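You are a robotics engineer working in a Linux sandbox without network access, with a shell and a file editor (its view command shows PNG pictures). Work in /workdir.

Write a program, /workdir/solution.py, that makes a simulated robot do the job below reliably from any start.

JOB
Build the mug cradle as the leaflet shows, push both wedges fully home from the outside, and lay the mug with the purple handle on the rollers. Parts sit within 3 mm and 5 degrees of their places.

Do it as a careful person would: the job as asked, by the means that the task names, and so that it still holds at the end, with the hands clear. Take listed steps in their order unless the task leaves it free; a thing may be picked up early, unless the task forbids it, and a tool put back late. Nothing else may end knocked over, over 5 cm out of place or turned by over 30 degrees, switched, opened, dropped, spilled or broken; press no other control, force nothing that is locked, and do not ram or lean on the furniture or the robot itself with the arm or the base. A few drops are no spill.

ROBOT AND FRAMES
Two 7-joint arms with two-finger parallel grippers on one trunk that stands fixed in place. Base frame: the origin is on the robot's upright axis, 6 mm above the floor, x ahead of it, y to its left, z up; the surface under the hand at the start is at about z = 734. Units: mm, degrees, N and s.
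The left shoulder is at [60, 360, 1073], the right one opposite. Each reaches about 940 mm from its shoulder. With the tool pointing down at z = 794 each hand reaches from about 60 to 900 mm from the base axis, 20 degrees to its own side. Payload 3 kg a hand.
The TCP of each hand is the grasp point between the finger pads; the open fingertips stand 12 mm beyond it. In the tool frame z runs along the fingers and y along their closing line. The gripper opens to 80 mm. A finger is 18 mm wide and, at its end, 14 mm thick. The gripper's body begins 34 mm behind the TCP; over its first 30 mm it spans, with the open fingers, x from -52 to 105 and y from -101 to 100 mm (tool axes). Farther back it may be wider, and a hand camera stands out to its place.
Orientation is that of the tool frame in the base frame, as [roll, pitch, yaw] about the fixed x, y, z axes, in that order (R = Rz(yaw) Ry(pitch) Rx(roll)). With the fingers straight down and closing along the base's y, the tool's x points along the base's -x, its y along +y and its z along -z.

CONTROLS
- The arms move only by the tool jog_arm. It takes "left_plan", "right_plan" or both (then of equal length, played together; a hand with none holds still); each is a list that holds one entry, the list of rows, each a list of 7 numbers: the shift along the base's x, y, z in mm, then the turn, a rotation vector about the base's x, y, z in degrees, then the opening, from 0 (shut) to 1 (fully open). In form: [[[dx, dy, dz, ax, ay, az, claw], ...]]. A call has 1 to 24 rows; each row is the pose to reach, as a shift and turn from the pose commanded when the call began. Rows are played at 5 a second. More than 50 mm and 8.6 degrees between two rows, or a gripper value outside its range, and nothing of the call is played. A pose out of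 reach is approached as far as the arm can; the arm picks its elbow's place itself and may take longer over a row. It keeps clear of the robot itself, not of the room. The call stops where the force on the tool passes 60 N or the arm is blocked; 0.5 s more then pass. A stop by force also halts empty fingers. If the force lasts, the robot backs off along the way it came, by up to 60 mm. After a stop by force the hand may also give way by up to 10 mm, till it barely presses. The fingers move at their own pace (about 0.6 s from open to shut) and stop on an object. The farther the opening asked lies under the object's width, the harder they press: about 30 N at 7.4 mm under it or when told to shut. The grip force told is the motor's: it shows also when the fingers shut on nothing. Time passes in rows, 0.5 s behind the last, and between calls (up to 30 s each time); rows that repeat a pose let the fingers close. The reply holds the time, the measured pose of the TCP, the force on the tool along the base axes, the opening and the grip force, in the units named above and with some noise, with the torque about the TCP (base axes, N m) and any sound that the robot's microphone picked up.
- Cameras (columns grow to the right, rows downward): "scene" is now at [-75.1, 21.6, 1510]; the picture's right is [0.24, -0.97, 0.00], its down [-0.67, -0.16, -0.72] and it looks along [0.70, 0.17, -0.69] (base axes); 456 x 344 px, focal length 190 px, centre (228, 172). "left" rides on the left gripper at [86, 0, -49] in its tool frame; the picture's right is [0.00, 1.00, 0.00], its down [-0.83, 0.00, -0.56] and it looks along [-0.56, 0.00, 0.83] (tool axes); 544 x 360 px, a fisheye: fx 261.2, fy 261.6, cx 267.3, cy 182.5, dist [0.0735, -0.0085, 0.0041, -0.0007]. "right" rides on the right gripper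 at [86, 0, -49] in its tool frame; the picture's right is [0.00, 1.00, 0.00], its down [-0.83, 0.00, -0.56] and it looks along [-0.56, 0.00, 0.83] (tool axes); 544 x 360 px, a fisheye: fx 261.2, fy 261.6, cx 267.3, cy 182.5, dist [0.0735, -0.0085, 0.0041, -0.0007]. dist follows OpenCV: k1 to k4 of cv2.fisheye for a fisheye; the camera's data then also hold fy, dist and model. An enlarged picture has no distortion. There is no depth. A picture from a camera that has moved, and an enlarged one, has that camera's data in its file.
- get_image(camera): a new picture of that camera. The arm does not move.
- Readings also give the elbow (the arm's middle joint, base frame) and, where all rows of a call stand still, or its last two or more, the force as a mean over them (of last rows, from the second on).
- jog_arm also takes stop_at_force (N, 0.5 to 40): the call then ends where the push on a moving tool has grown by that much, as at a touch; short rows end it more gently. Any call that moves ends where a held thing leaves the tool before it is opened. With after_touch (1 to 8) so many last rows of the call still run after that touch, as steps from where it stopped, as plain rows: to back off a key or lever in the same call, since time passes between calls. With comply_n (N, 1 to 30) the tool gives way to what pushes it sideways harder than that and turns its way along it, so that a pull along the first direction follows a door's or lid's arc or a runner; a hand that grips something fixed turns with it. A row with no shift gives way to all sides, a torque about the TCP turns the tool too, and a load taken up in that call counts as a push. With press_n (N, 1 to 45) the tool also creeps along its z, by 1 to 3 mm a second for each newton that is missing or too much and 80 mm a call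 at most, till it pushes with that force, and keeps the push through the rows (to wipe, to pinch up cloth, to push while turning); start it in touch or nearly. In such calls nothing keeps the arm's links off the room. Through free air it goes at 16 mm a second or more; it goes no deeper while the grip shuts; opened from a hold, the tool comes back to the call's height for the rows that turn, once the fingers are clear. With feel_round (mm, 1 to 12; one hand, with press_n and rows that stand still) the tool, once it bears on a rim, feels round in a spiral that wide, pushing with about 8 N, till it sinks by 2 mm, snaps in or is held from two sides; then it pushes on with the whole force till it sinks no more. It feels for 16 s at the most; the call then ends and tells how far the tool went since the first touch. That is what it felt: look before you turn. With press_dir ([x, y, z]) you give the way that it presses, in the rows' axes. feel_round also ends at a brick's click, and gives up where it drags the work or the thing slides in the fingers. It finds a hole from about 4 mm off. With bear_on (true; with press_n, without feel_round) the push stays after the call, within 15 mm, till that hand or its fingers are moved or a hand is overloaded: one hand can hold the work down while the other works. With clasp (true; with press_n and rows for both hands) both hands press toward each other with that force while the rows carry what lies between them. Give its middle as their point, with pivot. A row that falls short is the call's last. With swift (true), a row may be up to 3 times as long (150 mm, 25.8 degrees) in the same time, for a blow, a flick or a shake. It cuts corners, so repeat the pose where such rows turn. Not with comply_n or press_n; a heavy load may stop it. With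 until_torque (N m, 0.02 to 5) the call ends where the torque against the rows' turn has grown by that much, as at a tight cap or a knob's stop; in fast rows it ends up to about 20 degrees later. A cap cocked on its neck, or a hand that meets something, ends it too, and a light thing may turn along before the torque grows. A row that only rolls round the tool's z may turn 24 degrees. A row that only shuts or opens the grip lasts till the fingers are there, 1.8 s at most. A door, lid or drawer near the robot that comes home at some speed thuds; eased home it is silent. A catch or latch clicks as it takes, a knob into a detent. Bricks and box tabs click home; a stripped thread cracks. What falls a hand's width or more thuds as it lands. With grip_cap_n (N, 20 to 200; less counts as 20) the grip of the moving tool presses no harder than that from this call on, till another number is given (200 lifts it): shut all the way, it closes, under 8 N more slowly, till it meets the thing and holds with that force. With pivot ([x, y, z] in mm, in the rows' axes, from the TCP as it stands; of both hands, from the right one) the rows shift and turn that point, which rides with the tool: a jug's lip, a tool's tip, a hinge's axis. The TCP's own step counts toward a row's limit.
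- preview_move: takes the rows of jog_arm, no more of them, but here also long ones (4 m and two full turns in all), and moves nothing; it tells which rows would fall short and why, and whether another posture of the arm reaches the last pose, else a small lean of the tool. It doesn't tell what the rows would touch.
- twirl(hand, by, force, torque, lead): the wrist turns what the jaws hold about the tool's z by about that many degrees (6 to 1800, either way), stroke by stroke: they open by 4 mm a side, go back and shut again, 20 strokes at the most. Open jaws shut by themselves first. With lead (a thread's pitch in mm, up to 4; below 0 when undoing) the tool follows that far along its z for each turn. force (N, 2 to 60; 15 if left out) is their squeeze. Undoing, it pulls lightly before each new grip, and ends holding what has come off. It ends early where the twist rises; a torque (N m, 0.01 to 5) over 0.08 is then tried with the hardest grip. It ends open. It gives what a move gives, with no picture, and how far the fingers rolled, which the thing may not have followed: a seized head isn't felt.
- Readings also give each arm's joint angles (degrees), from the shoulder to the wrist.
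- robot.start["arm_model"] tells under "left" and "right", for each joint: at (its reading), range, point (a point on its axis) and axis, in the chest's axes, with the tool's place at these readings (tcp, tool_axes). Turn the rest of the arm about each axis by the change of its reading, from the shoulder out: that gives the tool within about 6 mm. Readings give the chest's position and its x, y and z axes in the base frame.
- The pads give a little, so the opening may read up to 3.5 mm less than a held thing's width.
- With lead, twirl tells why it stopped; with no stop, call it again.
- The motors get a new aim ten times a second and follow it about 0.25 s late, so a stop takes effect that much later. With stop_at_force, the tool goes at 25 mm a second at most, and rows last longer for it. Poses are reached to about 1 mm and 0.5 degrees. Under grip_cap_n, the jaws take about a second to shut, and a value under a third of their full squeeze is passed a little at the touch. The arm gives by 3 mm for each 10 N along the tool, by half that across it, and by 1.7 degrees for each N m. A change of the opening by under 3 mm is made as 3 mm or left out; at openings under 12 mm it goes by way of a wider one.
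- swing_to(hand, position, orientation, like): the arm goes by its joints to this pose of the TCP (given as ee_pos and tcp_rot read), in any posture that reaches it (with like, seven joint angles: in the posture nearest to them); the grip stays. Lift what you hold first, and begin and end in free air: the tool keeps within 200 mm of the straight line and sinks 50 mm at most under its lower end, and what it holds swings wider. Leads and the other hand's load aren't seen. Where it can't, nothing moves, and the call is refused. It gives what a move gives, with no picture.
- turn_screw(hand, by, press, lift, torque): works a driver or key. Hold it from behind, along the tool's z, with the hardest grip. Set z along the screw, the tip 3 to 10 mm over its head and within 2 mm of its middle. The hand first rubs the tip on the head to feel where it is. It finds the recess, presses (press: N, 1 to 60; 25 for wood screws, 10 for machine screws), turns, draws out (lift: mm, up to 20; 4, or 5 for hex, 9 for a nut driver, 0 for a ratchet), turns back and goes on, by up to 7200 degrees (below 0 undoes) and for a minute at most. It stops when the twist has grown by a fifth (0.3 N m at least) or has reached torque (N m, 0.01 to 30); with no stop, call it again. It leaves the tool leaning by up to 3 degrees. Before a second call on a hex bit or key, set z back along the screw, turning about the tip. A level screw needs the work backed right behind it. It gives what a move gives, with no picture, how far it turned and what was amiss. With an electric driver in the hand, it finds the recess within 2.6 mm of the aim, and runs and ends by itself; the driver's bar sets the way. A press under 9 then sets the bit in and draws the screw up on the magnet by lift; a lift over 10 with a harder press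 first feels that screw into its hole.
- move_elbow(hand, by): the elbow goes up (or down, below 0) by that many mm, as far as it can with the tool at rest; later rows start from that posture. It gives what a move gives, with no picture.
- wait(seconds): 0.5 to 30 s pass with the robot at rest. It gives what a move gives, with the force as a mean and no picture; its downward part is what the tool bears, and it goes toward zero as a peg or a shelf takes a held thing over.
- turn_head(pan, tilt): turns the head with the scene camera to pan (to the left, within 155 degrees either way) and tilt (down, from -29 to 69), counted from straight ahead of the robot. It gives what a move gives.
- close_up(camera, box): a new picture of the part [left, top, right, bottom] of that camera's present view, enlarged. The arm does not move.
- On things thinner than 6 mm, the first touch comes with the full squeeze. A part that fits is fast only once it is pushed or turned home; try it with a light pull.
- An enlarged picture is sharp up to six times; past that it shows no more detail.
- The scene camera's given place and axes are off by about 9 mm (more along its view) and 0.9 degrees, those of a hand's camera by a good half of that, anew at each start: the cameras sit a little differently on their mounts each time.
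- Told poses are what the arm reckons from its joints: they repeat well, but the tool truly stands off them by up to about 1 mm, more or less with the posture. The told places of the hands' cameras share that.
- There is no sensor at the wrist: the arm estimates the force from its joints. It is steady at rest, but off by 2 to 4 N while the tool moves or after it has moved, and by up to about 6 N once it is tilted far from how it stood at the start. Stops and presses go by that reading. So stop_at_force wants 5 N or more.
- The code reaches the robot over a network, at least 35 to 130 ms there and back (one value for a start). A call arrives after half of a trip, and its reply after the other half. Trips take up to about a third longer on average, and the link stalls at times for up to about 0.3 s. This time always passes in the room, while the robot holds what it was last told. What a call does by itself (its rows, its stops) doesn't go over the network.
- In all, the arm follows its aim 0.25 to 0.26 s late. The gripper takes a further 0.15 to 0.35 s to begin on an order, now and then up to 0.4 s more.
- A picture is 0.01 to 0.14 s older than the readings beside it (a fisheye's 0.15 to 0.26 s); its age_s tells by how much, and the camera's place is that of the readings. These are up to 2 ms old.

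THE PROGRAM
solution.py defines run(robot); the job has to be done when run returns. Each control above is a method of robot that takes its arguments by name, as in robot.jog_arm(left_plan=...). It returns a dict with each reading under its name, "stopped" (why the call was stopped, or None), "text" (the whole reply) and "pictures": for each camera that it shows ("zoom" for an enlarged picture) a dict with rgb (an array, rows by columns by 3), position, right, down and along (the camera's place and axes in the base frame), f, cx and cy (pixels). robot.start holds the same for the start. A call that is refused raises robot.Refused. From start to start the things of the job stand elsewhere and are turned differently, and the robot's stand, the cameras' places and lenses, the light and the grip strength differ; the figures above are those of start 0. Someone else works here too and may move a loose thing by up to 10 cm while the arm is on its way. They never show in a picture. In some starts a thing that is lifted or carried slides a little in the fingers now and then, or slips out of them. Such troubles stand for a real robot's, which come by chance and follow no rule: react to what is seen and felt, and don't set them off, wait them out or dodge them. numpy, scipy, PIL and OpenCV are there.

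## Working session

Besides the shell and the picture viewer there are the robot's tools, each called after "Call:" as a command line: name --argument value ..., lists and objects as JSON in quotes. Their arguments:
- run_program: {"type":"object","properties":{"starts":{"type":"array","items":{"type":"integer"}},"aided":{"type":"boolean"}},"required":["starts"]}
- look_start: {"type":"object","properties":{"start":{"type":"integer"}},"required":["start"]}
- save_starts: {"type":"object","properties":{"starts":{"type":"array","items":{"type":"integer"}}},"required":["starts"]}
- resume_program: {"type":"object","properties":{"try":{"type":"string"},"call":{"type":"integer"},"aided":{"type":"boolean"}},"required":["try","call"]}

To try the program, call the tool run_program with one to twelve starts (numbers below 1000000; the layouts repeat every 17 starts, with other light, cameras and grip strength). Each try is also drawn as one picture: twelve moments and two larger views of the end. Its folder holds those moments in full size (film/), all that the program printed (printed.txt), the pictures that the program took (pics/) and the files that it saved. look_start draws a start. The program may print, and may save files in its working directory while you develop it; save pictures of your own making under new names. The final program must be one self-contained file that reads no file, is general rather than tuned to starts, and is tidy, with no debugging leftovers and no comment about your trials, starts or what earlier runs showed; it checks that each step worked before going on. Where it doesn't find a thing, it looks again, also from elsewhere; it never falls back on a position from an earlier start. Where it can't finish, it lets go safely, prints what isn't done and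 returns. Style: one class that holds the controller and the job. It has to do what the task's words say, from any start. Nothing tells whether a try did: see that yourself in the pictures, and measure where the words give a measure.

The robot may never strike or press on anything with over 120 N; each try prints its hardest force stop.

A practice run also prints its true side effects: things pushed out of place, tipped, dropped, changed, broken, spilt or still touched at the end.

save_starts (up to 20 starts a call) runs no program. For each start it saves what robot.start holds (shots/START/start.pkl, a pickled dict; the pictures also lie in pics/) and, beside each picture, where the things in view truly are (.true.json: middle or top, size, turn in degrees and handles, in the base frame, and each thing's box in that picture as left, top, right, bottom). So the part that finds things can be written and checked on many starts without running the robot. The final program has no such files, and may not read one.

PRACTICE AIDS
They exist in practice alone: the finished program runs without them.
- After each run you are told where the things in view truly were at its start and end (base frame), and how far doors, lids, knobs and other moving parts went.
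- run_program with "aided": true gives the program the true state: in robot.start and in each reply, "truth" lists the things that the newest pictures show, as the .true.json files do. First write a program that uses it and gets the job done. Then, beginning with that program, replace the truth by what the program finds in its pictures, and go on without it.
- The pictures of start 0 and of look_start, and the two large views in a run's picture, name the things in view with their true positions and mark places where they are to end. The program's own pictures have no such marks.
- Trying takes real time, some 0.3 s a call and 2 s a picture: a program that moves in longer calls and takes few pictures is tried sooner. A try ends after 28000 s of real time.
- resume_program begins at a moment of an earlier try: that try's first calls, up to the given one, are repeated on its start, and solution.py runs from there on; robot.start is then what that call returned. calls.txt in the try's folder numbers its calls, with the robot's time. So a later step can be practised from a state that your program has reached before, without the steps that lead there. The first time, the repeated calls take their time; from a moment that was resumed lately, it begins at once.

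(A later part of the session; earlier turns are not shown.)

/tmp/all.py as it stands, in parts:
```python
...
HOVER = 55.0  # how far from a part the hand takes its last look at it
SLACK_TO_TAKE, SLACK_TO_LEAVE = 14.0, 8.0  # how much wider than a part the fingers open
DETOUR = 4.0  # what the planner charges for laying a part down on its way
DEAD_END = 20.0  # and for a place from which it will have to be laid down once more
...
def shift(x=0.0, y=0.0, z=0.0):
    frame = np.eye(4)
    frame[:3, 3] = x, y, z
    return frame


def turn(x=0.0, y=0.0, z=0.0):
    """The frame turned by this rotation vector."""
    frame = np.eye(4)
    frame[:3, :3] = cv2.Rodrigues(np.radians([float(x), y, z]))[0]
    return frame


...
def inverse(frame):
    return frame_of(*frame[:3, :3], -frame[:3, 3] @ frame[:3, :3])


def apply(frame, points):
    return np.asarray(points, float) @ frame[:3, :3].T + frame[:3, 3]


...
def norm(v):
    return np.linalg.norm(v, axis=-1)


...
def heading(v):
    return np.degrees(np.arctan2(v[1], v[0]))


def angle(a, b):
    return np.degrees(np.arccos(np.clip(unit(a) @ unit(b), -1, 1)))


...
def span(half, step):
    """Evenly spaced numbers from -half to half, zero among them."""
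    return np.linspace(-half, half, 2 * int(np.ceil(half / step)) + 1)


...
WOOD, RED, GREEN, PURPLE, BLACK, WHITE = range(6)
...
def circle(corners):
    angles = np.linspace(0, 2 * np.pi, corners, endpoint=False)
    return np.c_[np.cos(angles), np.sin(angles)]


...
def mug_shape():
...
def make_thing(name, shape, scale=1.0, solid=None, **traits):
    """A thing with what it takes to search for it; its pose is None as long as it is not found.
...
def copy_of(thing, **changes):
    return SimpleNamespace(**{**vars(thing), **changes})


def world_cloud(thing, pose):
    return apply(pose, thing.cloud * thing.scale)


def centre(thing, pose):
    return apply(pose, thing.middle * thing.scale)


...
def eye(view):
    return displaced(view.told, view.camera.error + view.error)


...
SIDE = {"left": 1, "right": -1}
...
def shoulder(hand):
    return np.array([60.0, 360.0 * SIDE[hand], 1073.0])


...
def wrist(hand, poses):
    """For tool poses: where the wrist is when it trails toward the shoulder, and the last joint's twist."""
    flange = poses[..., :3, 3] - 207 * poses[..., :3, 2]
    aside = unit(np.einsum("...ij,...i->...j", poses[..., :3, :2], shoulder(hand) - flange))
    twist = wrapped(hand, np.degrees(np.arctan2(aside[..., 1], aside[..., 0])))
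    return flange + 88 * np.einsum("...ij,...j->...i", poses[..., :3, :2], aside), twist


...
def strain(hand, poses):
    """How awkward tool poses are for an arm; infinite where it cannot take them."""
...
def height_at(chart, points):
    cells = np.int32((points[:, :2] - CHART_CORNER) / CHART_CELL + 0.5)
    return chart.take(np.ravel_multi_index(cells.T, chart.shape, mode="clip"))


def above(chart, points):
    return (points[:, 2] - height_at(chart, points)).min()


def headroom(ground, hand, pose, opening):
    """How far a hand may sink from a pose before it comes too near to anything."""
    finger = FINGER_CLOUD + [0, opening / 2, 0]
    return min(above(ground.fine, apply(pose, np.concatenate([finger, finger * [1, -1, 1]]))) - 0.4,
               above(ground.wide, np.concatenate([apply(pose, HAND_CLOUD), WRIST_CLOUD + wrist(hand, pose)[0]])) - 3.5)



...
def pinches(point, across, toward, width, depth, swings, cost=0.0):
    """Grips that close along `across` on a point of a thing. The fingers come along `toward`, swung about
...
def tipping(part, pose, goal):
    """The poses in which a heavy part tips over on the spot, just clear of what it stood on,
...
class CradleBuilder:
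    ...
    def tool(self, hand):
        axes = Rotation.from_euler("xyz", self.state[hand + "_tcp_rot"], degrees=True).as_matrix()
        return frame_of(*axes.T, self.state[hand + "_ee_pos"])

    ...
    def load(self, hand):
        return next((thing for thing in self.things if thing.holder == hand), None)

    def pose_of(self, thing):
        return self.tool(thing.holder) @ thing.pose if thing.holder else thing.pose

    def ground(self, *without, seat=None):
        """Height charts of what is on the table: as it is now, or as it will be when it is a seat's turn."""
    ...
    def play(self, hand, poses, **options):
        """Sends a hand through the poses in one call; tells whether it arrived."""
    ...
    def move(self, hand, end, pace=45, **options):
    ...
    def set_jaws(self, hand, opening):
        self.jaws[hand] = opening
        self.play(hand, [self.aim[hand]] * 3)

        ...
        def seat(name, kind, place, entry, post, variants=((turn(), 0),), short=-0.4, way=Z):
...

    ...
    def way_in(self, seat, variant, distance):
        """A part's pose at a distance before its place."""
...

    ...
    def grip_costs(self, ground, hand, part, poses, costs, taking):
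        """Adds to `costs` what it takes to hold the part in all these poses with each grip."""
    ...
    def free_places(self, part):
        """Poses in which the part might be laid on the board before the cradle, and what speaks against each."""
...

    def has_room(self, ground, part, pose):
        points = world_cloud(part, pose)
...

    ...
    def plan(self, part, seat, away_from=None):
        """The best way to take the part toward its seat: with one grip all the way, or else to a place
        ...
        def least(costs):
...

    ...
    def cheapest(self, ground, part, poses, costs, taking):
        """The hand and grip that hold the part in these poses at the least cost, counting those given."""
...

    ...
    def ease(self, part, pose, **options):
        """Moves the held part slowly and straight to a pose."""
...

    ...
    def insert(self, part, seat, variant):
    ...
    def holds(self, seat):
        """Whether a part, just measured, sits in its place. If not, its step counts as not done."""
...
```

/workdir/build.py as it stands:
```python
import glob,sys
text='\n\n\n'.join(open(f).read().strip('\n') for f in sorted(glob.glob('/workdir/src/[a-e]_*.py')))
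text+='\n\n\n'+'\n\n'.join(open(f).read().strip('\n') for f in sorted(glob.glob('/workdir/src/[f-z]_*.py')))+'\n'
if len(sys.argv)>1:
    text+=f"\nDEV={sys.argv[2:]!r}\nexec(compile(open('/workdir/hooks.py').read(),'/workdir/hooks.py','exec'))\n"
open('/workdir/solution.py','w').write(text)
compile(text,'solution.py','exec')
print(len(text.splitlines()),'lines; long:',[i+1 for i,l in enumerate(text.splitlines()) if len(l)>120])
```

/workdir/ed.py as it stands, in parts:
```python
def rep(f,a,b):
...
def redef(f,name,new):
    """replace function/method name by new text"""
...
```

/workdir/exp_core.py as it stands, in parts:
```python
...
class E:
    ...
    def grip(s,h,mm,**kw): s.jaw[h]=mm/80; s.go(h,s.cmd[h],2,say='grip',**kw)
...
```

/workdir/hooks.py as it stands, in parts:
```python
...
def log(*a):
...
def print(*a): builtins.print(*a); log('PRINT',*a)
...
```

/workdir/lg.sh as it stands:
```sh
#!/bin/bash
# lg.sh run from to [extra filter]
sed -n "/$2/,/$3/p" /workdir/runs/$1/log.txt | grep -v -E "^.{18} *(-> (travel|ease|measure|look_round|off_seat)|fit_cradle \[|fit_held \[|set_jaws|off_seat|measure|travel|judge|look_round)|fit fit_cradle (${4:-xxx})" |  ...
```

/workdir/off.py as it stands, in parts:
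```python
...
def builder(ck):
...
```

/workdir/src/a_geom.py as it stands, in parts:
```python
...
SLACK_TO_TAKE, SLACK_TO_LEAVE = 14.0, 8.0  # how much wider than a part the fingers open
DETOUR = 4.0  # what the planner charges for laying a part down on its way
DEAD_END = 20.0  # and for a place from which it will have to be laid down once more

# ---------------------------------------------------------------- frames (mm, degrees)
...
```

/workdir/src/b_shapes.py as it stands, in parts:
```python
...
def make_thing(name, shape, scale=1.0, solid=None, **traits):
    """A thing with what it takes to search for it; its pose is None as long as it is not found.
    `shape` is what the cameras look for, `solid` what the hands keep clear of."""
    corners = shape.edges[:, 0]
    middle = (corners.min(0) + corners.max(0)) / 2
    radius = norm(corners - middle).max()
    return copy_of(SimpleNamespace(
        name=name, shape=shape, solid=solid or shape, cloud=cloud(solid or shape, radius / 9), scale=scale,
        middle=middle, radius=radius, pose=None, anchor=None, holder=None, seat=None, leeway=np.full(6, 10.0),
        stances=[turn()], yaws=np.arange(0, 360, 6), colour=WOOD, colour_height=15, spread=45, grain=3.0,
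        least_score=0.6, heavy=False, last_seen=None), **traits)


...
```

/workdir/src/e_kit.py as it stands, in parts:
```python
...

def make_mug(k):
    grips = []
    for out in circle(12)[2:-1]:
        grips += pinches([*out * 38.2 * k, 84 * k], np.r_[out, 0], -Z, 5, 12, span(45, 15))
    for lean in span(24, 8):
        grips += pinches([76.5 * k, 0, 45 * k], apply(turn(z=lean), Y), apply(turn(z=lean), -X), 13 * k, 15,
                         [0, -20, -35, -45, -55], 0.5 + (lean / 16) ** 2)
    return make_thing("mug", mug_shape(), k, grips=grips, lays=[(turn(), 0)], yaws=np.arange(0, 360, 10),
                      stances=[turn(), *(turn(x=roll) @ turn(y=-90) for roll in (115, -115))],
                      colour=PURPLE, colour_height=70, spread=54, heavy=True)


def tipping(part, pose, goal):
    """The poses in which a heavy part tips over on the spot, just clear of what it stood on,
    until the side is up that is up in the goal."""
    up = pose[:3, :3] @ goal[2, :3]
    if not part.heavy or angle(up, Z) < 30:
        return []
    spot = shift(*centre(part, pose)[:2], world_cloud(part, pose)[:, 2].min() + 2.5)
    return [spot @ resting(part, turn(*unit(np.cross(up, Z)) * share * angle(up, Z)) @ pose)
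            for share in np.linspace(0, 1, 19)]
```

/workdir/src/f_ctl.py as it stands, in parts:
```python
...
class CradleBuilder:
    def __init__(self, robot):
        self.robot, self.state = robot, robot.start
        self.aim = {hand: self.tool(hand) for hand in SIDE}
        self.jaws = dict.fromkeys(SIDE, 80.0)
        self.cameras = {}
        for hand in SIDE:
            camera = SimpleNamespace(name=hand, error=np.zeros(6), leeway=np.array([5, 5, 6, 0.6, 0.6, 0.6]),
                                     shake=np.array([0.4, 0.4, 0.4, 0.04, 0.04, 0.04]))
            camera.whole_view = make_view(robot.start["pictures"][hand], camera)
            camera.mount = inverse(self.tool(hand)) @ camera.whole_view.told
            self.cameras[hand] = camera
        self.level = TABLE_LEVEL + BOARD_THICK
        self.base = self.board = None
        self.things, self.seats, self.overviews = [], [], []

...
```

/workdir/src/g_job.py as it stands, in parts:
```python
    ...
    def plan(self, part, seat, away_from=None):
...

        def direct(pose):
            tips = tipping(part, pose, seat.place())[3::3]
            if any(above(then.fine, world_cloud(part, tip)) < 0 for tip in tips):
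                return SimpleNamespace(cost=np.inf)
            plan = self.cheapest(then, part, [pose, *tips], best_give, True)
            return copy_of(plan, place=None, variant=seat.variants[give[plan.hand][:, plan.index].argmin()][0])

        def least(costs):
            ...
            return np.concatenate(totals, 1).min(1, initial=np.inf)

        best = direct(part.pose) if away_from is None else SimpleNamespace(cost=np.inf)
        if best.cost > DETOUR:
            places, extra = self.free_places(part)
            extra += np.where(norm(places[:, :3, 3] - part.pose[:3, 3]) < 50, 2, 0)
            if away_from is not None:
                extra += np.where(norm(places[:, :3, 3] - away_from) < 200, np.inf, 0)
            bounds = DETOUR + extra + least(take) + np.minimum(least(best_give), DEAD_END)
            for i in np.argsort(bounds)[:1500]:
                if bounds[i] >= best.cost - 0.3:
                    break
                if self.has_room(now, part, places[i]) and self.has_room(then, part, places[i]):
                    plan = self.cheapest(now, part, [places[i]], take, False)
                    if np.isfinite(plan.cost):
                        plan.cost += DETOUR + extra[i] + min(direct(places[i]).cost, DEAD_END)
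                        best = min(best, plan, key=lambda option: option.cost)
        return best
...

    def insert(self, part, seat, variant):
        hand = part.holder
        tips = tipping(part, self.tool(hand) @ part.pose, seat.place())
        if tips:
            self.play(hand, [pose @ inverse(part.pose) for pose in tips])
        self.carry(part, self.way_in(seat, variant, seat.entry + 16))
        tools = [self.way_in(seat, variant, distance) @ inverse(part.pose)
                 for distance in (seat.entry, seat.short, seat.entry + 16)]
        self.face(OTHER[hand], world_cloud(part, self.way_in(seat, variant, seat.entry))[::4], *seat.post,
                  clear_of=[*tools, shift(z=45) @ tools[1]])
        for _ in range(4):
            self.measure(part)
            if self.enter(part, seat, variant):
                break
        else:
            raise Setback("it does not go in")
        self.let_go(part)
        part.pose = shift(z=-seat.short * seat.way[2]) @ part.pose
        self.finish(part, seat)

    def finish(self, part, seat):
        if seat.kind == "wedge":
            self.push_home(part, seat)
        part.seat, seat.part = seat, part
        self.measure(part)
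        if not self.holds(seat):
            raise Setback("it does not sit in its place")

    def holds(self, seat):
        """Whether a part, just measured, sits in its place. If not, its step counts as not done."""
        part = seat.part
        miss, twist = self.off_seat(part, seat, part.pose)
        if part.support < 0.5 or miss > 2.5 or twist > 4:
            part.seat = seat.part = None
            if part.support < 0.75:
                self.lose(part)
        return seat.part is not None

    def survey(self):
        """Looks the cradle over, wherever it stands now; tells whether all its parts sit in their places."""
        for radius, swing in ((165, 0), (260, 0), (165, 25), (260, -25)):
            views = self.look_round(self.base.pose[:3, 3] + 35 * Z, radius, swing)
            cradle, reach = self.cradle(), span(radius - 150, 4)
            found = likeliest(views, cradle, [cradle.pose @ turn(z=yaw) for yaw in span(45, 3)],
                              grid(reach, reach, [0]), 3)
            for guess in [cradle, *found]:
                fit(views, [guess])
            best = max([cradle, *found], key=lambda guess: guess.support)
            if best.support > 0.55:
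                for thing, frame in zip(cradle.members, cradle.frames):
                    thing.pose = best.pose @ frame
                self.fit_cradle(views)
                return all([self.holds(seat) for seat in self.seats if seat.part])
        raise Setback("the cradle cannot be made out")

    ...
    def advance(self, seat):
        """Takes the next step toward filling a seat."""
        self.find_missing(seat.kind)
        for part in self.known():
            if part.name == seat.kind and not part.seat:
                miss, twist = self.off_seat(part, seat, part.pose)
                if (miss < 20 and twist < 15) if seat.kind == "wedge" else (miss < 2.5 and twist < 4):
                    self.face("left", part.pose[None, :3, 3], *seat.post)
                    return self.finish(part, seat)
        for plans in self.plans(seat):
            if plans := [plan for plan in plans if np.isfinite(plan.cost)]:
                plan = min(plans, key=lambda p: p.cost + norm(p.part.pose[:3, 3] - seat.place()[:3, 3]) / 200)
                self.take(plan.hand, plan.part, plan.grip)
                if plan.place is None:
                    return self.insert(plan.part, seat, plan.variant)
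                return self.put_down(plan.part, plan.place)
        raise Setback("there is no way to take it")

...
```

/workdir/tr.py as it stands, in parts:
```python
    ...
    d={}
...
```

View /workdir/runs/024_start14/ov/0316_fit_cradle_base.jpg

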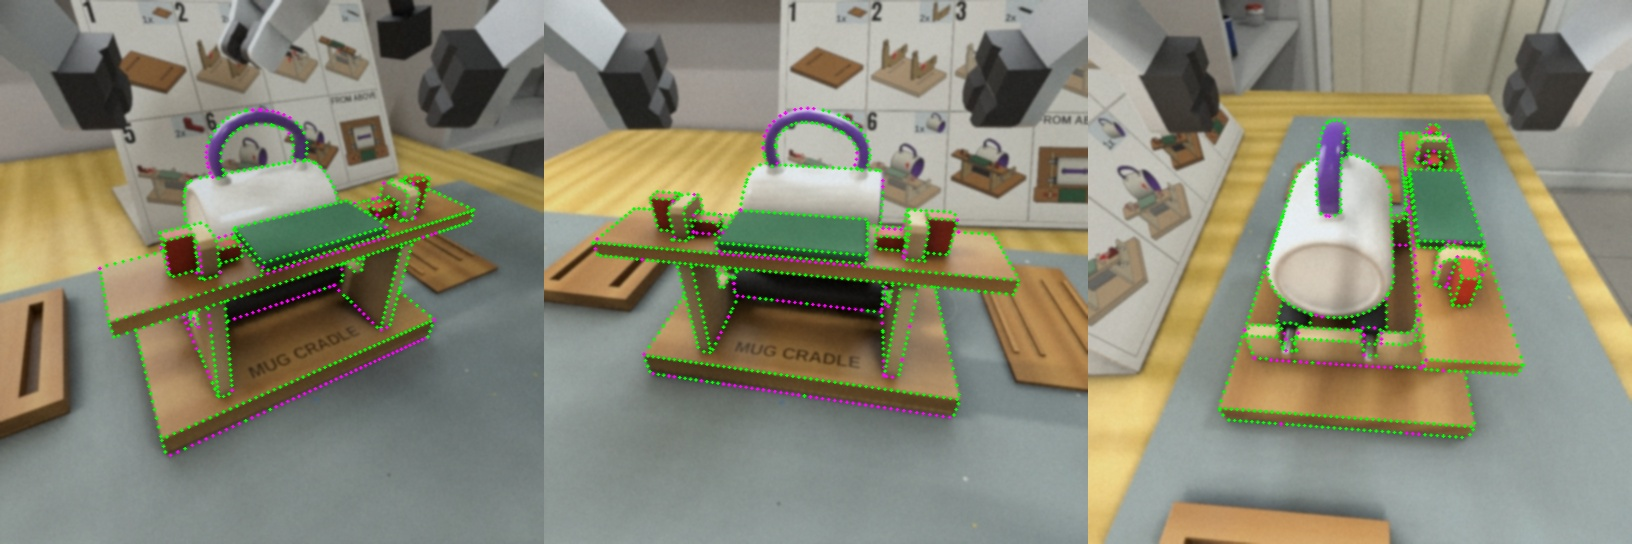

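```bash
cd /workdir && for r in 024_start14 019_start1 019_start2; do sed -n '/mount mug/,/survey\|TRUTH/p' runs/$r/log.txt | grep -E "> plan|fit fit_cradle mug|set_jaws|play" | grep -A1 -E "plan|set_jaws|fit_cradle mug" | grep -v "^--" | sed -E 's/^ *([0-9]+) +[0-9.]+ +[0-9]+ +/\1 /; s/  +/ /g' | cut -c1-170 | grep -vE "open (79|80|2[0-9])" | tail -12; echo; done; grep -n "def \|arm_model" tr.py tr2.py lib0.py exp_core.py 2>/dev/null | grep -iE "ik|fk|arm" | head
```

```text
275 set_jaws left 13.0
276 play left 3 [0.15, -0.0, -0.48] [0.03, -0.09, -0.08] F [-1.6, 1.0, 0.5] open 13.0 j [21 35 16]
284 -> plan plan(right,160,cost 2.5,place None) cpu 0.1
289 set_jaws right 0
290 play right 3 [0.19, -0.0, -0.03] [-0.03, -0.03, -0.32] F [-1.7, -0.5, -2.1] open 12.8 j [39 54 14]
297 fit fit_cradle mug <[759.3 75.8 860.2] x-78 z[-0.01, -1.0, -0.01]> sup 0.95/263 |err [-0.1 -1.5 -0.5] yaw 75.0 tilt 90 d [-0.4 0.3 0.2 -0.1 0. -0. ] 
298 play right 4 [0.18, -0.28, -0.06] [-0.02, 0.21, -0.3] F [0.3, 1.6, 0.0] open 12.8 j [-4 60 44]
300 fit fit_cradle mug <[760. 75.3 842.4] x-28 z[-0.01, -1.0, -0.0]> sup 0.96/261 |err [-0.4 -1.8 0. ] yaw -89.0 tilt 90 d [-0.4 0. 0.5 -0.1 -0.1 -0. ] 
301 play right 2 [0.36, 0.02, 0.53] [0.13, 0.24, 0.03] F [0.1, 0.2, 0.6] open 12.8 j [-4 60 44]
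304 fit fit_cradle mug <[760.2 74.8 826.8] x-154 z[-0.0, -1.0, -0.0]> sup 0.94/232 |err [ 0. -1.4 -0.6] yaw -29.0 tilt 90 d [-0.3 0.2 0.4 0. -0.1 -0. ] 
304 set_jaws right 20.8
308 fit fit_cradle mug <[759.8 74.9 826.5] x-166 z[-0.0, -1.0, -0.0]> sup 0.94/319 |err [-0.4 -1.2 -0.9] yaw -1.0 tilt 90 d [-0.7 0.4 -0. -0.1 0.1 0.1] 

236 set_jaws left 12.8
237 play left 3 [-0.16, -0.2, 0.15] [-0.04, -0.09, 0.08] F [0.5, -0.8, -1.2] open 12.8
242 -> plan plan(right,170,cost 2.8,place None) cpu 0.1
248 set_jaws right 0
249 play right 3 [0.14, -0.28, 0.42] [-0.15, -0.06, -0.04] F [-2.1, -0.6, 2.7] open 12.8
256 fit fit_cradle mug <[775.8 112.3 858.5] x-136 z[0.03, -1.0, -0.0]> sup 0.97/264 |err [-0.7 -1.3 0.4] yaw -35.0 tilt 90 d [-0.2 0.2 0.3 -0.1 -0. -0. ] 
257 play right 4 [0.07, 0.19, -0.62] [0.05, -0.17, -0.11] F [0.7, 2.1, -1.8] open 12.8
259 fit fit_cradle mug <[776.3 111.9 841.4] x-126 z[0.03, -1.0, -0.0]> sup 0.94/260 |err [-0.1 -1.7 0.2] yaw -39.0 tilt 90 d [-0.1 0.1 0.6 0. -0.2 -0. ] 
260 play right 2 [0.19, 0.05, 0.01] [0.25, -0.1, -0.02] F [-0.6, 2.9, -1.2] open 12.8
263 fit fit_cradle mug <[775.9 112. 826.5] x7 z[0.03, -1.0, 0.0]> sup 0.92/225 |err [-0.5 -1.5 -0.5] yaw -99.0 tilt 90 d [ 0. 0.3 0.4 0.1 -0.1 -0. ] 
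263 set_jaws right 20.8
267 fit fit_cradle mug <[775.7 112. 825.9] x86 z[0.04, -1.0, 0.01]> sup 0.89/302 |err [-0.3 -1.3 0.3] yaw 171.0 tilt 90 d [-1. 0.4 0.4 0.5 0.6 0. ] 

254 set_jaws left 13.2
255 play left 3 [0.19, -0.32, -0.39] [0.11, 0.02, 0.04] F [-0.4, 0.3, -0.3] open 12.9
261 -> plan plan(right,160,cost 2.5,place None) cpu 0.1
266 set_jaws right 0
267 play right 3 [-0.11, 0.09, 0.05] [0.03, 0.1, 0.09] F [-1.9, 1.2, 3.1] open 12.9
274 fit fit_cradle mug <[793.1 -10.1 868.1] x27 z[-0.03, -1.0, 0.0]> sup 0.89/250 |err [-0.4 0.9 -0.5] yaw -101.0 tilt 90 d [-0.4 0.7 0. -0.1 -0. -0. ] 
275 play right 4 [-0.38, 0.33, -0.27] [-0.12, -0.08, 0.16] F [-1.1, 0.7, -2.5] open 12.9
277 fit fit_cradle mug <[792.8 -10.1 852.4] x-174 z[-0.03, -1.0, -0.0]> sup 0.92/251 |err [-0.5 0.8 -0.3] yaw -42.0 tilt 90 d [-0.2 0.2 0.1 0.1 -0.1 -0.1] 
278 play right 2 [0.19, 0.23, 0.18] [0.02, -0.2, -0.06] F [-1.1, 0.3, -1.9] open 12.9
281 fit fit_cradle mug <[792.9 -11. 837.2] x-70 z[-0.03, -1.0, -0.0]> sup 0.95/224 |err [-0.6 -0.1 0.2] yaw -64.0 tilt 90 d [-0. -0. 0.3 -0.1 -0.1 -0. ] 
281 set_jaws right 20.9
285 fit fit_cradle mug <[792.8 -10.7 836.4] x-134 z[-0.02, -1.0, -0.0]> sup 0.94/319 |err [-0.3 0.2 -0.4] yaw -61.0 tilt 90 d [-1.2 0.1 -0.4 0.4 0.2 0.1] 

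tr.py:11:print(st.keys()); print(st['arm_model']); print(st['text'])
```

```bash
cd /workdir && grep -l "arm_model" *.py old/* 2>/dev/null; python3 - <<'E'
import pickle
st=pickle.load(open('shots/13/start.pkl','rb'))
m=st['arm_model']['left']; print(m)
E
```

```text
tr.py
{'at': [-0.53, 0.73, 0.9, 129.24, -0.02, 50.05, 0.45], 'range': [[-164.0, 164.0], [-99.0, 99.0], [-164.0, 164.0], [6.0, 174.0], [-164.0, 164.0], [-33.0, 179.0], [-209.0, 119.0]], 'point': [[60.0, 360.0, 0.0], [60.0, 360.0, 0.0], [64.0, 360.0, 316.0], [146.5, 359.5, 314.9], [493.8, 357.2, 131.5], [493.8, 357.2, 131.5], [581.8, 356.6, 24.5]], 'axis': [[0.0, 0.0, -1.0], [-0.0092, 1.0, 0.0], [-0.0127, -0.0001, -0.9999], [0.0066, 1.0, -0.0002], [-0.7664, 0.0052, 0.6423], [0.0068, 1.0, 0.0001], [0.0003, -0.0001, 1.0]], 'slides': [False, False, False, False, False, False, False], 'tcp': [581.7, 356.6, -75.5], 'tool_axes': [[-1.0, -0.001, 0.0003], [-0.001, 1.0, 0.0001], [-0.0003, 0.0001, -1.0]]}
```

```bash
cd /workdir && cat > /tmp/e.py <<'E'
import sys; sys.path.insert(0,'/workdir')
from ed import *
rep('e','for lean in span(24, 8):','for lean in span(40, 8):')
rep('e','[0, -20, -35, -45, -55], 0.5 + (lean / 16) ** 2)','[0, -20, -29, -35, -45, -55], 0.5 + (lean / 20) ** 2)')
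rep('g','''        if not self.holds(seat):
            raise''','''        if not self.holds(seat, 0.5):
            raise''')
rep('g','def holds(self, seat):','def holds(self, seat, least_support):')
rep('g','if part.support < 0.5 or miss > 2.5','if part.support < least_support or miss > 2.5')
rep('g','''                return all([self.holds(seat) for seat in self.seats if seat.part])
''','''                covered = {"roller"} if self.seats[-1].part else set()
                return all([self.holds(seat, 0.35) for seat in self.seats if seat.part and seat.kind not in covered])
''')
rep('g','''tells whether all its parts sit in their places."""
        for radius''','''tells whether all its parts sit in their places.
        The rollers cannot be seen under the mug, but its place tells theirs."""
        for radius''')
E
python3 /tmp/e.py; python3 t5.py | cut -c1-150; cat > t6.py <<'E'
from off import *
me=builder('024_start13/ck363.pkl')
mug=[t for t in me.things if t.name=='mug'][0]; seat=me.seats[-1]
t=time.time(); p=me.plan(mug,seat); print(p.hand,p.index,p.cost,p.place[:3,3],heading(p.place[:3,0]),time.time()-t)
mug.pose=p.place; p=me.plan(mug,seat); print(p.hand,p.index,p.cost,p.place)
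E
python3 t6.py
```

```text
left 199 True tcp [843. 137. 911.] z [ 0.14  0.01 -0.99] lean 8 reach 701 twist -68 strain 0.7 room 61 lean upright 90
left 211 True tcp [844. 137. 911.] z [ 0.27  0.03 -0.96] lean 16 reach 677 twist -67 strain 0.2 room 48 lean upright 90
left 213 True tcp [843. 138. 913.] z [ 0.23  0.36 -0.9 ] lean 25 reach 707 twist -60 strain 1.3 room 42 lean upright 70
left 223 True tcp [844. 137. 911.] z [ 0.4   0.04 -0.91] lean 24 reach 655 twist -65 strain 0.3 room 35 lean upright 90
left 225 True tcp [843. 138. 913.] z [ 0.35  0.38 -0.86] lean 31 reach 685 twist -55 strain 0.5 room 29 lean upright 70
left 227 True tcp [843. 138. 914.] z [ 0.31  0.52 -0.8 ] lean 37 reach 703 twist -53 strain 1.4 room 25 lean upright 61
left 235 True tcp [844. 138. 911.] z [ 0.53  0.05 -0.85] lean 32 reach 638 twist -62 strain 0.5 room 22 lean upright 90
left 237 True tcp [843. 138. 913.] z [ 0.46  0.39 -0.8 ] lean 37 reach 666 twist -51 strain 0.7 room 9 lean upright 70
left 239 True tcp [843. 138. 914.] z [ 0.42  0.53 -0.74] lean 42 reach 685 twist -47 strain 0.9 room 6 lean upright 61
left 241 True tcp [843. 137. 914.] z [ 0.38  0.61 -0.69] lean 46 reach 699 twist -45 strain 1.5 room 3 lean upright 55
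left 247 True tcp [845. 138. 912.] z [ 0.64  0.06 -0.77] lean 40 reach 624 twist -58 strain 0.8 room 1 lean upright 90
left 249 True tcp [843. 138. 913.] z [ 0.57  0.4  -0.72] lean 44 reach 651 twist -45 strain 1.0 room -4 lean upright 70
left 251 True tcp [843. 138. 914.] z [ 0.51  0.54 -0.67] lean 48 reach 669 twist -41 strain 1.1 room -7 lean upright 61
left 253 True tcp [843. 137. 914.] z [ 0.47  0.62 -0.63] lean 51 reach 684 twist -39 strain 1.3 room -10 lean upright 55
right 40 False tcp [812.  92. 819.] z [ 0.29  0.74 -0.61] lean 52 reach 701 twist -107 strain 2.0 room -84 lean upright 45
right 41 False tcp [812.  92. 819.] z [ 0.29  0.74 -0.61] lean 52 reach 701 twist 73 strain 2.5 room -84 lean upright 45
left 63 24.106553311747714 [691.59 102.55 753.1 ] 65.51397866126493 0.678046464920044
left 49 24.087632988549064 [[  0.41  -0.91  -0.   683.9 ]
 [  0.91   0.41  -0.   182.18]
 [  0.    -0.     1.   753.12]
 [  0.     0.     0.     1.  ]]
```

```bash
cd /workdir && cat > t6.py <<'E'
from off import *
me=builder('024_start13/ck363.pkl')
mug=[t for t in me.things if t.name=='mug'][0]; seat=me.seats[-1]; g=me.ground(mug)
places,_=me.free_places(mug); n=0
for i in (227,239,241):
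  gr=mug.grips[i]
  s=strain('left',places@gr.pose); print(i,np.isfinite(s).sum(),sorted({int(round(heading(p[:3,0]))) for p in places[np.isfinite(s)]}))
  for p in places[np.isfinite(s)]:
    if not me.has_room(g,mug,p): continue
    T=[q@gr.pose for q in [p,*tipping(mug,p,seat.place())[3::3]]]; T.append(T[0]@shift(z=-HOVER))
    n+=1
    if i==239 and n%3==0: print(p[:3,3].round(),round(heading(p[:3,0])),strain('left',np.array(T)).round(1),[round(headroom(g,'left',t,27)) for t in T],wrist('left',np.array(T))[1].round())
E
python3 t6.py | cut -c1-220 | head -40
```

```text
227 144 [-174, 36, 66, 96, 156]
239 146 [36, 66, 96, 156]
[718. -88. 753.] 156 [2.8 1.8 1.2 0.8 0.8 inf inf 2.8] [-18, 33, 76, 92, 101, 97, 81, 9] [88. 66. 51. 40. 31. 24. 17. 88.]
[ 718. -176.  753.] 66 [2.  1.3 0.8 0.5 0.4 0.5 1.4 2. ] [-48, -71, -18, 92, 101, 101, 92, -34] [-87. -79. -70. -63. -58. -54. -52. -87.]
[ 743. -126.  753.] 156 [2.8 1.8 1.2 0.8 inf inf inf 2.8] [-18, 33, 76, 92, 101, 97, 81, 9] [87. 66. 51. 40. 32. 25. 18. 87.]
[707. -57. 753.] 66 [2.  1.3 0.8 0.5 0.4 0.6 0.9 2. ] [-90, -90, -40, 6, 62, 101, 93, -51] [-93. -86. -80. -73. -66. -61. -57. -93.]
[699.  23. 753.] 66 [2.  1.3 0.8 0.5 0.4 0.6 0.9 2. ] [-83, -85, -35, 3, 55, 65, 87, -63] [-96. -92. -86. -80. -73. -67. -61. -96.]
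[688. 142. 753.] 66 [2.1 1.4 0.9 0.6 0.5 0.6 0.9 2.1] [-78, -46, -20, 3, 47, 72, 73, -3] [-101.  -99.  -96.  -91.  -85.  -77.  -69. -101.]
[680. 222. 753.] 66 [2.1 1.4 0.9 0.6 0.6 0.7 1.  2.1] [-30, 21, 68, 92, 78, 70, 78, -3] [-105. -104. -102.  -99.  -94.  -86.  -76. -105.]
[687. 260. 753.] 96 [2.  1.3 0.8 0.5 0.4 0.5 0.9 2. ] [-30, 21, 68, 92, 101, 101, 89, -3] [-96. -86. -76. -66. -59. -53. -49. -96.]
[683. 300. 753.] 96 [2.  1.3 0.8 0.5 0.4 0.5 0.9 2. ] [-30, 21, 68, 92, 101, 101, 93, -3] [-97. -89. -80. -71. -63. -57. -52. -97.]
[679. 340. 753.] 96 [2.  1.3 0.8 0.5 0.4 0.6 0.9 2. ] [-30, 21, 68, 92, 101, 101, 93, 9] [-99. -92. -85. -76. -68. -61. -55. -99.]
[ 739. -174.  753.] 66 [2.  1.3 0.8 0.5 0.4 0.9 inf 2. ] [-129, -78, -27, 39, 101, 99, 88, -121] [-88. -79. -71. -64. -59. -55. -53. -88.]
[ 763. -124.  753.] 156 [2.8 1.8 1.2 0.9 inf inf inf 2.8] [-18, 33, 77, 92, 101, 97, 81, 9] [86. 65. 50. 39. 31. 24. 17. 86.]
[756. -44. 753.] 156 [2.8 1.8 1.1 0.8 0.8 inf inf 2.8] [-18, 33, 77, 92, 101, 77, 71, 9] [85. 62. 47. 36. 27. 20. 13. 85.]
[693. 304. 753.] 66 [2.1 1.4 1.  0.7 0.6 0.7 1.  2.1] [-30, 21, 68, 92, 101, 99, 88, -3] [-107. -108. -108. -107. -103.  -96.  -86. -107.]
[700. 342. 753.] 96 [2.  1.3 0.8 0.5 0.4 0.6 0.9 2. ] [-30, 21, 68, 92, 101, 101, 88, 9] [-98. -92. -84. -76. -68. -62. -56. -98.]
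241 172 [-174, 36, 66, 96, 156]
```

```bash
cd /workdir && cat > t5.py <<'E'
from off import *
me=builder('024_start13/ck363.pkl')
mug=[t for t in me.things if t.name=='mug'][0]; seat=me.seats[-1]; k=mug.scale
g=me.ground(mug); h='right'
for x,z in ((76.5,45),(75,57),(71.5,66)):
 for lean in (24,32,40,48):
  out=[]
  for sw in (-29,-35,-45,-55):
    gr=pinches([x*k,0,z*k],apply(turn(z=lean),Y),apply(turn(z=lean),-X),13*k,15,[sw])[0]
    T=[me.way_in(seat,turn(),d)@gr.pose for d in (seat.entry,seat.short+2)]
    hr=min(headroom(g,h,t,gr.width+8) for t in T)
    pl,tw=wrist(h,T[1]); l=angle(T[1][:3,2],-Z)
    out.append('l%.0f r%.0f t%.0f h%.0f'%(l,norm(pl-shoulder(h)),SIDE[h]*tw,hr))
  print(x,z,lean,out)
E
python3 t5.py; grep -h "mug" runs/0{10,11,12,13,15,16}_start0/log.txt | grep "fit " | sed -E 's/  +/ /g' | cut -c1-170 | head -12
```

```text
76.5 45 24 ['l37 r744 t-79 h25', 'l42 r742 t-84 h21', 'l50 r742 t-93 h10', 'l58 r745 t-102 h3']
76.5 45 32 ['l42 r731 t-82 h6', 'l46 r730 t-88 h3', 'l53 r732 t-100 h-3', 'l61 r737 t-110 h-9']
76.5 45 40 ['l48 r722 t-84 h-7', 'l51 r722 t-93 h-10', 'l57 r724 t-107 h-15', 'l64 r730 t-119 h-25']
76.5 45 48 ['l54 r717 t-87 h-20', 'l57 r717 t-99 h-22', 'l62 r719 t-116 h-30', 'l67 r725 t-129 h-36']
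75 57 24 ['l37 r739 t-80 h23', 'l42 r737 t-85 h20', 'l50 r737 t-94 h6', 'l58 r741 t-103 h-1']
75 57 32 ['l42 r726 t-83 h4', 'l46 r725 t-89 h1', 'l53 r727 t-101 h-5', 'l61 r733 t-111 h-18']
75 57 40 ['l48 r717 t-86 h-9', 'l51 r717 t-94 h-12', 'l57 r719 t-108 h-20', 'l64 r726 t-120 h-31']
75 57 48 ['l54 r712 t-89 h-25', 'l57 r712 t-100 h-30', 'l62 r714 t-117 h-36', 'l67 r721 t-129 h-44']
71.5 66 24 ['l37 r736 t-81 h6', 'l42 r734 t-86 h3', 'l50 r734 t-95 h-3', 'l58 r739 t-104 h-10']
71.5 66 32 ['l42 r723 t-83 h-6', 'l46 r722 t-90 h-9', 'l53 r724 t-101 h-14', 'l61 r730 t-112 h-28']
71.5 66 40 ['l48 r714 t-87 h-17', 'l51 r714 t-95 h-29', 'l57 r716 t-109 h-34', 'l64 r723 t-120 h-39']
71.5 66 48 ['l54 r709 t-90 h-38', 'l57 r709 t-101 h-40', 'l62 r711 t-118 h-45', 'l67 r718 t-130 h-50']
 33 42.2 47 fit examine mug <[688.2 437.3 746.2] x-176 z[0.0, -0.0, 1.0]> sup 0.95/344 |err [-0.4 -0.1 0.4] yaw 4.0 tilt 0 d [-0. -0. 0. 0. 0. 0.] grep: runs/010_start0/log.txt: No such file or directory
grep: runs/011_start0/log.txt: No such file or directory
grep: runs/012_start0/log.txt: No such file or directory
grep: runs/013_start0/log.txt: No such file or directory
```

```bash
cd /workdir && cat > /tmp/e.py <<'E'
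import sys; sys.path.insert(0,'/workdir')
from ed import *
redef('e','make_mug','''
def make_mug(k):
    rim = [grip for out in circle(12)[2:-1] for grip in pinches(
        [*out * 38.2 * k, 84 * k], np.r_[out, 0], -Z, 5, 12, span(45, 15))]
    handle = [grip for lean in span(24, 8) for grip in pinches(
        [76.5 * k, 0, 45 * k], apply(turn(z=lean), Y), apply(turn(z=lean), -X), 13 * k, 15,
        [20, 0, -20, -35, -45, -55], 0.5 + (lean / 16) ** 2)]
    closing = [0] * len(rim) + [grip.pose[1, 1] for grip in handle]
    return make_thing("mug", mug_shape(), k, grips=rim + handle, regrips=np.outer(closing, closing) > 0,
                      lays=[(turn(), 0)], yaws=np.arange(0, 360, 10),
                      stances=[turn(), *(turn(x=roll) @ turn(y=-90) for roll in (115, -115))],
                      colour=PURPLE, colour_height=70, spread=54, heavy=True)
''')
rep('b','heavy=False, last_seen=None)','heavy=False, regrips=[[False]], last_seen=None)')
rep('a','''DEAD_END = 20.0  # and for a place from which it will have to be laid down once more
''','''DEAD_END = 20.0  # for a place from which it will have to be laid down once more
REGRIP = 3.0  # and for changing the grip on the handle of the lying mug
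''')
rep('g','''        def direct(pose):
            tips = tipping(part, pose, seat.place())[3::3]
            if any(above(then.fine, world_cloud(part, tip)) < 0 for tip in tips):
                return SimpleNamespace(cost=np.inf)
            plan = self.cheapest(then, part, [pose, *tips], best_give, True)
            return copy_of(plan, place=None, variant=seat.variants[give[plan.hand][:, plan.index].argmin()][0])
''','''        changes = np.where(np.eye(len(own)), 0, np.where(part.regrips, REGRIP + own[:, None], np.inf))

        def direct(pose):
            tips = tipping(part, pose, seat.place())[3::3]
            if any(above(then.fine, world_cloud(part, tip)) < 0 for tip in tips):
                return SimpleNamespace(cost=np.inf)
            onward = {hand: np.where(changes > 0, np.inf, best_give[hand]) for hand in SIDE}
            if tips and is_borne(then, part, tips[-1]):
                onward = {hand: changes + self.grip_costs(then, hand, part, tips[-1:], best_give[hand], False)
                          for hand in SIDE}
            plan = self.cheapest(then, part, [pose, *tips], {hand: onward[hand].min(1) for hand in SIDE}, True)
            last = onward[plan.hand][plan.index].argmin()
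            return copy_of(plan, place=None, last_grip=part.grips[last],
                           variant=seat.variants[give[plan.hand][:, last].argmin()][0])
''')
rep('g','''for hand in SIDE}

        changes =''','''for hand in SIDE}
        changes =''')
rep('g','''            bounds = DETOUR + extra + least(take) + np.minimum(least(best_give), DEAD_END)
''','''            ahead = least({hand: (changes + best_give[hand]).min(1) for hand in SIDE})
            bounds = DETOUR + extra + least(take) + np.minimum(ahead, DEAD_END)
''')
rep('g','''    def insert(self, part, seat, variant):
        hand = part.holder
        tips = tipping(part, self.tool(hand) @ part.pose, seat.place())
        if tips:
            self.play(hand, [pose @ inverse(part.pose) for pose in tips])
''','''    def regrip(self, part, grip):
        """Lets the lying mug down and swings the hand round its handle, which stays between the fingers."""
        hand, pose = part.holder, shift(z=-TIPPING_GAP) @ self.pose_of(part)
        self.ease(part, pose)
        self.set_jaws(hand, grip.width + SLACK_TO_LEAVE)
        self.move(hand, pose @ grip.pose)
        part.pose, part.grip = inverse(self.tool(hand)) @ pose, grip
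        self.set_jaws(hand, 0)

    def insert(self, plan, seat):
        part, hand, variant = plan.part, plan.hand, plan.variant
        tips = tipping(part, self.pose_of(part), seat.place())
        if tips:
            self.play(hand, [pose @ inverse(part.pose) for pose in tips])
        if plan.last_grip is not part.grip:
            self.regrip(part, plan.last_grip)
''')
rep('g','self.insert(plan.part, seat, plan.variant)','self.insert(plan, seat)')
rep('e','.min() + 2.5)','.min() + TIPPING_GAP)')
rep('a','DETOUR = 4.0 ','TIPPING_GAP = 2.5  # how far the mug is lifted while it is tipped over\nDETOUR = 4.0 ')
s=open('/workdir/src/e_kit.py').read().rstrip('\n')+'''


def is_borne(ground, part, pose):
    """Whether there is level ground under the middle of a part that has been tipped over."""
    under = height_at(ground.fine, centre(part, pose) + np.c_[circle(12) * 20, np.zeros(12)])
    return world_cloud(part, pose)[:, 2].min() - under.min() < TIPPING_GAP + 2
'''
open('/workdir/src/e_kit.py','w').write(s)
E
python3 /tmp/e.py; python3 lint.py; cat > t6.py <<'E'
from off import *
for ck in ('024_start13/ck363.pkl','024_start14/ck263.pkl',last('019_start1'),last('019_start2')):
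  me=builder(ck)
  mug=[t for t in me.things if t.name=='mug'][0]; seat=me.seats[-1]
  for _ in range(3):
    t=time.time(); p=me.plan(mug,seat); print(ck,mug.pose[:3,3],round(heading(mug.pose[:3,0])),p.hand,p.index,round(p.cost,1),round(time.time()-t,1))
    if p.place is None: print('   ',p.grip.pose[:3,2],p.last_grip.pose[:3,2]); break
    mug.pose=p.place
E
python3 t6.py
```

```text
UNDEF side top
UNDEF a top
unused: ['run', '__init__']
unused local grip_costs {'self'}
024_start13/ck363.pkl [767.24 489.7  753.36] 47 left 49 11.0 0.2
024_start13/ck363.pkl [680.51 222.04 753.14] 126 left 171 6.5 0.1
    [-0.71  0.   -0.71] [-0.93 -0.13  0.34]
024_start14/ck263.pkl [750.45 427.93 746.24] -81 left 7 8.0 0.3
024_start14/ck263.pkl [603.04 -29.26 745.94] 120 right 168 3.3 0.1
    [-0.82  0.   -0.57] [-0.82  0.   -0.57]
019_start1/ck224.pkl [690.11 370.22 745.1 ] 65 left 171 6.4 0.1
    [-0.71  0.   -0.71] [-1.  0.  0.]
019_start2/ck243.pkl [701.59 280.8  754.69] 66 left 171 7.8 0.1
    [-0.71  0.   -0.71] [-0.93 -0.13  0.34]
```

```bash
cd /workdir && python3 build.py dev 024_start13/ck363.pkl
```

```text
1573 lines; long: [944, 950]
```

Call:
resume_program --try "024_start13" --call 363 --aided true

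```text
start 13: the program ran to its end; ended at 659 s after 58 calls; force stops 0; side effects: none; picture: runs/025_start13/film.png
truly, at the start (base frame, mm): cradle cheek middle [824.0, 359.0, 819.0], turned -85.0 degrees; rubber roller middle [866.0, -21.0, 769.0], turned 5.0 degrees; locking wedge middle [617.0, 182.0, 758.0], turned 50.0 degrees; cradle cheek middle [830.0, 300.0, 819.0], turned -85.0 degrees; rubber roller middle [872.0, -79.0, 769.0], turned 5.0 degrees; locking wedge middle [664.0, -38.0, 764.0], turned -171.0 degrees; hand rest middle [698.0, 121.0, 761.0], turned -83.0 degrees; blank mug with a purple handle middle [782.0, 505.0, 801.0], turned -133.0 degrees; slotted block middle [842.0, 331.0, 761.0], turned -85.0 degrees; cradle parts board middle [796.0, 131.0, 748.0], turned -85.0 degrees; cradle base middle [830.0, 134.0, 763.0], turned -85.0 degrees; roller rest middle [869.0, -49.0, 756.0], turned -85.0 degrees
truly, at the end (base frame, mm): cradle cheek middle [822.0, 197.0, 821.0], turned -84.0 degrees; rubber roller middle [869.0, 138.0, 791.0], turned -85.0 degrees; locking wedge middle [767.0, 191.0, 874.0], turned 96.0 degrees; cradle cheek middle [833.0, 71.0, 821.0], turned -85.0 degrees; rubber roller middle [815.0, 134.0, 791.0], turned 95.0 degrees; locking wedge middle [777.0, 66.0, 874.0], turned -85.0 degrees; hand rest middle [772.0, 128.0, 862.0], turned -85.0 degrees; blank mug with a purple handle middle [842.0, 136.0, 856.0], turned -173.0 degrees
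The cradle is built and the mug lies on it.
clock 658.5 calls 421 real 654
```

```bash
cd /workdir && W=165 ./lg.sh 025_start13 "insert" "survey" "base|cheek|roller|hand|wedge" | head -50
```

```text
389 insert plan(left,171,cost 6.5,place None) mug
390 play left 19 [0.41, -0.95, 1.78] [-0.12, -0.0, -0.03] F [-0.9, -1.7, 3.5] open 13.0 j [ 39 54 -30]
390 regrip mug ns
390 ease mug <[637.6 277.3 795.5] x92 z[0.6, -0.8, 0.0]>
391 play left 2 [0.1, -0.3, 2.3] [0.2, 0.06, 0.03] F [-0.6, -1.1, 6.4] open 13.0 j [ 39 54 -30]
392 play left 3 [-0.23, 0.19, 1.61] [0.14, 0.04, 0.02] F [-0.9, -0.4, 2.0] open 21.0 j [ 39 54 -30]
393 play left 10 [0.16, 0.51, -1.5] [-0.05, -0.11, 0.03] F [-1.9, -0.2, -0.5] open 21.0 j [17 24 -4]
394 play left 3 [0.01, 0.26, -1.05] [-0.09, 0.0, -0.02] F [-1.4, -0.4, 0.0] open 12.8 j [17 24 -4]
394 carry mug <[838.4 182.9 866.9] x0 z[0.09, -1.0, 0.0]>
395 play left 7 [0.11, 0.18, -0.82] [-0.06, 0.0, -0.01] F [-1.5, -1.3, -3.5] open 12.8 j [ 23 7 -12]
396 play left 10 [0.16, 0.34, -1.02] [0.0, -0.12, -0.03] F [-1.3, -0.6, -2.6] open 12.8 j [15 47 -5]
397 play left 5 [-0.04, 0.24, -0.47] [0.0, -0.12, -0.03] F [-0.9, -0.8, -3.6] open 12.8 j [15 51 -3]
397 face right arr(172, 3) 65 35 350
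398 play right 15 [0.14, -0.32, -0.57] [-0.13, -0.04, -0.34] F [-2.6, -0.3, 0.0] open 80.0 j [12 35 14]
400 fit_cradle mug <[838.5 182.7 865.7] x-35 z[0.1, -1.0, -0.0]> sup 0.95/267 |err [ 0.4 -0. 0.6] yaw -179.0 tilt 90 d [-0.2 0. -0.1 0. -0. -0. ] 
400 enter mug mug <[0. 0. 0.] x0 z[0.0, 0.0, 1.0]>
400 ease mug <[838.3 183.8 850.9] x0 z[0.09, -1.0, 0.0]>
401 play left 3 [0.31, -0.19, 0.58] [-0.04, 0.15, -0.06] F [-0.2, -0.6, -2.7] open 12.8 j [14 51 -3]
403 fit_cradle mug <[838.4 183.7 851. ] x32 z[0.09, -1.0, 0.0]> sup 0.95/242 |err [0.7 0.1 0.1] yaw -132.0 tilt 90 d [-0.2 -0.1 -0.1 0. 0. -0.1] 
403 ease mug <[838.3 183.8 848.4] x0 z[0.09, -1.0, 0.0]>
404 play left 2 [0.07, 0.08, -0.09] [-0.09, 0.23, -0.1] F [-1.0, 0.6, -1.8] open 12.8 j [14 52 -2]
404 ease mug <[838.3 183.8 834.2] x0 z[0.09, -1.0, 0.0]>
405 play left 3 [-0.05, 0.08, 0.96] [0.02, 0.14, -0.16] F [-1.1, 0.6, -1.0] open 12.8 j [14 52 -2]
407 fit_cradle mug <[838.3 184. 835.6] x-29 z[0.09, -1.0, -0.0]> sup 0.95/221 |err [0.7 0.3 0.6] yaw -171.0 tilt 90 d [-0.3 -0.2 -0.1 -0. -0. -0. ] 
407 -> enter True cpu 2.1
407 let_go mug
408 play left 3 [0.06, 0.16, -0.43] [0.01, 0.1, -0.01] F [-1.8, 1.4, 1.4] open 20.8 j [14 53 -2]
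409 play left 5 [-0.36, 0.01, -0.7] [0.01, 0.07, -0.01] F [-0.6, 0.0, 0.6] open 20.8 j [16 49 -5]
409 finish mug mug
411 fit_cradle mug <[838.3 183.9 835.1] x4 z[0.09, -1.0, -0.0]> sup 0.94/303 |err [0.8 0.3 0.2] yaw -173.0 tilt 90 d [-0.9 -0.1 -0.1 0.1 0.2 -0.3] 
411 holds mug 0.5
411 -> holds True cpu 0.0
411 -> insert None cpu 4.2
411 -> advance None cpu 7.4
411 -> mount None cpu 8.1
411 survey
```

View /workdir/runs/025_start13/film.png

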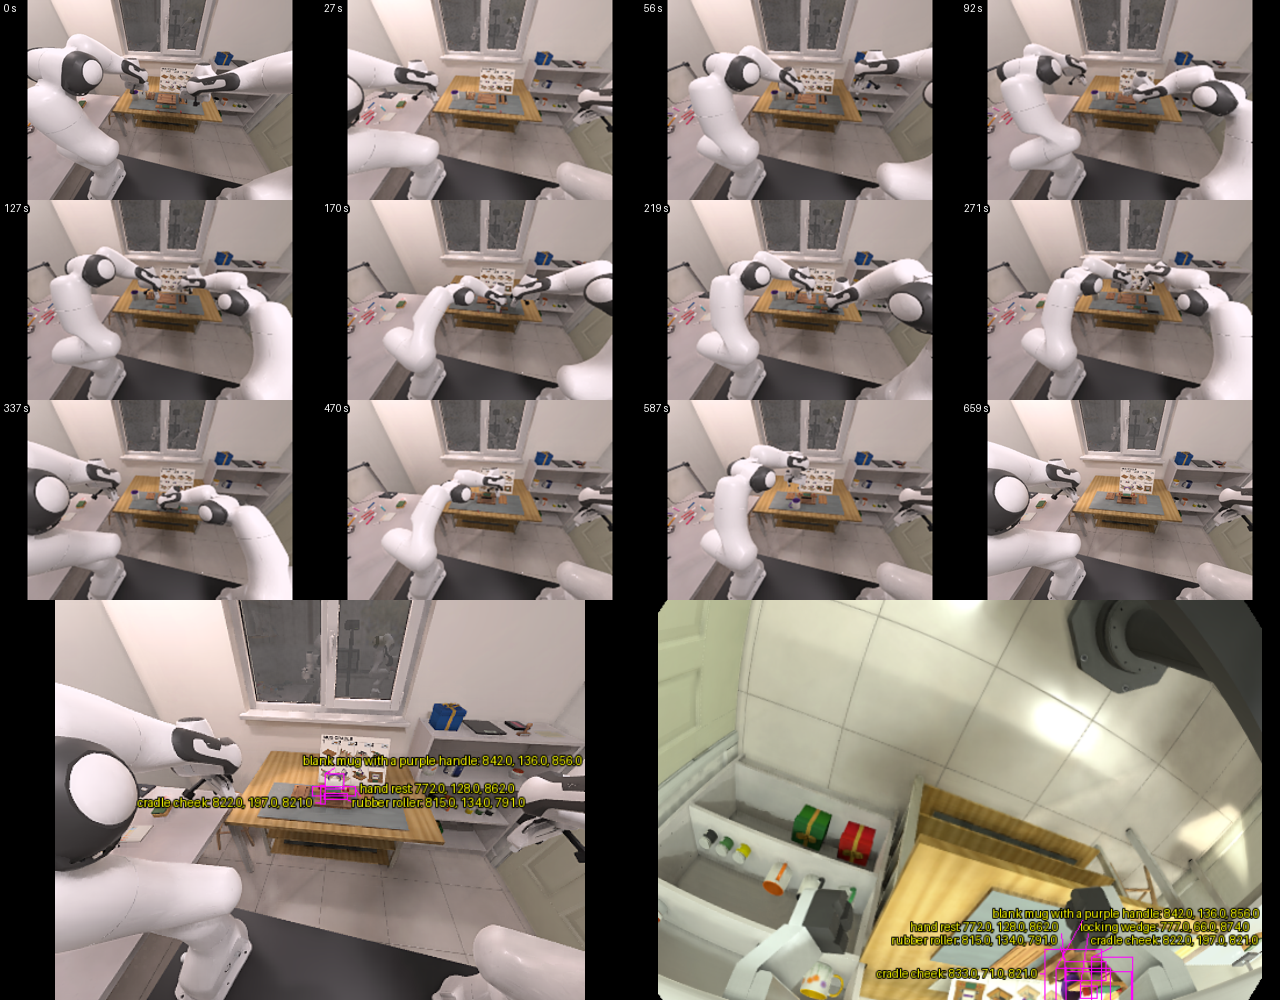

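```bash
cd /workdir && python3 build.py dev && cat > ov.sh <<'E'
#!/bin/bash
# overview of a run
grep -E " mount [a-z]+ ?[a-z]*$|  take |put_down |regrip |PRINT|search |survey (F|T)|enter False|!|Error" /workdir/runs/$1/log.txt | grep -v -- "-> mount\|-> put_down\|-> take" | grep -vE "${2:-xxxx}" | sed -E 's/^ *([0-9]+) +[0-9.]+ +[0-9]+ +/\1 /; s/  +/ /g; s/ cpu [0-9.]+//; s/z\[-?0.0[01]?, -?0.0[01]?, 1.0\]//' | cut -c1-${W:-140}
E
chmod +x ov.sh
```

```text
1573 lines; long: [944, 950]
```

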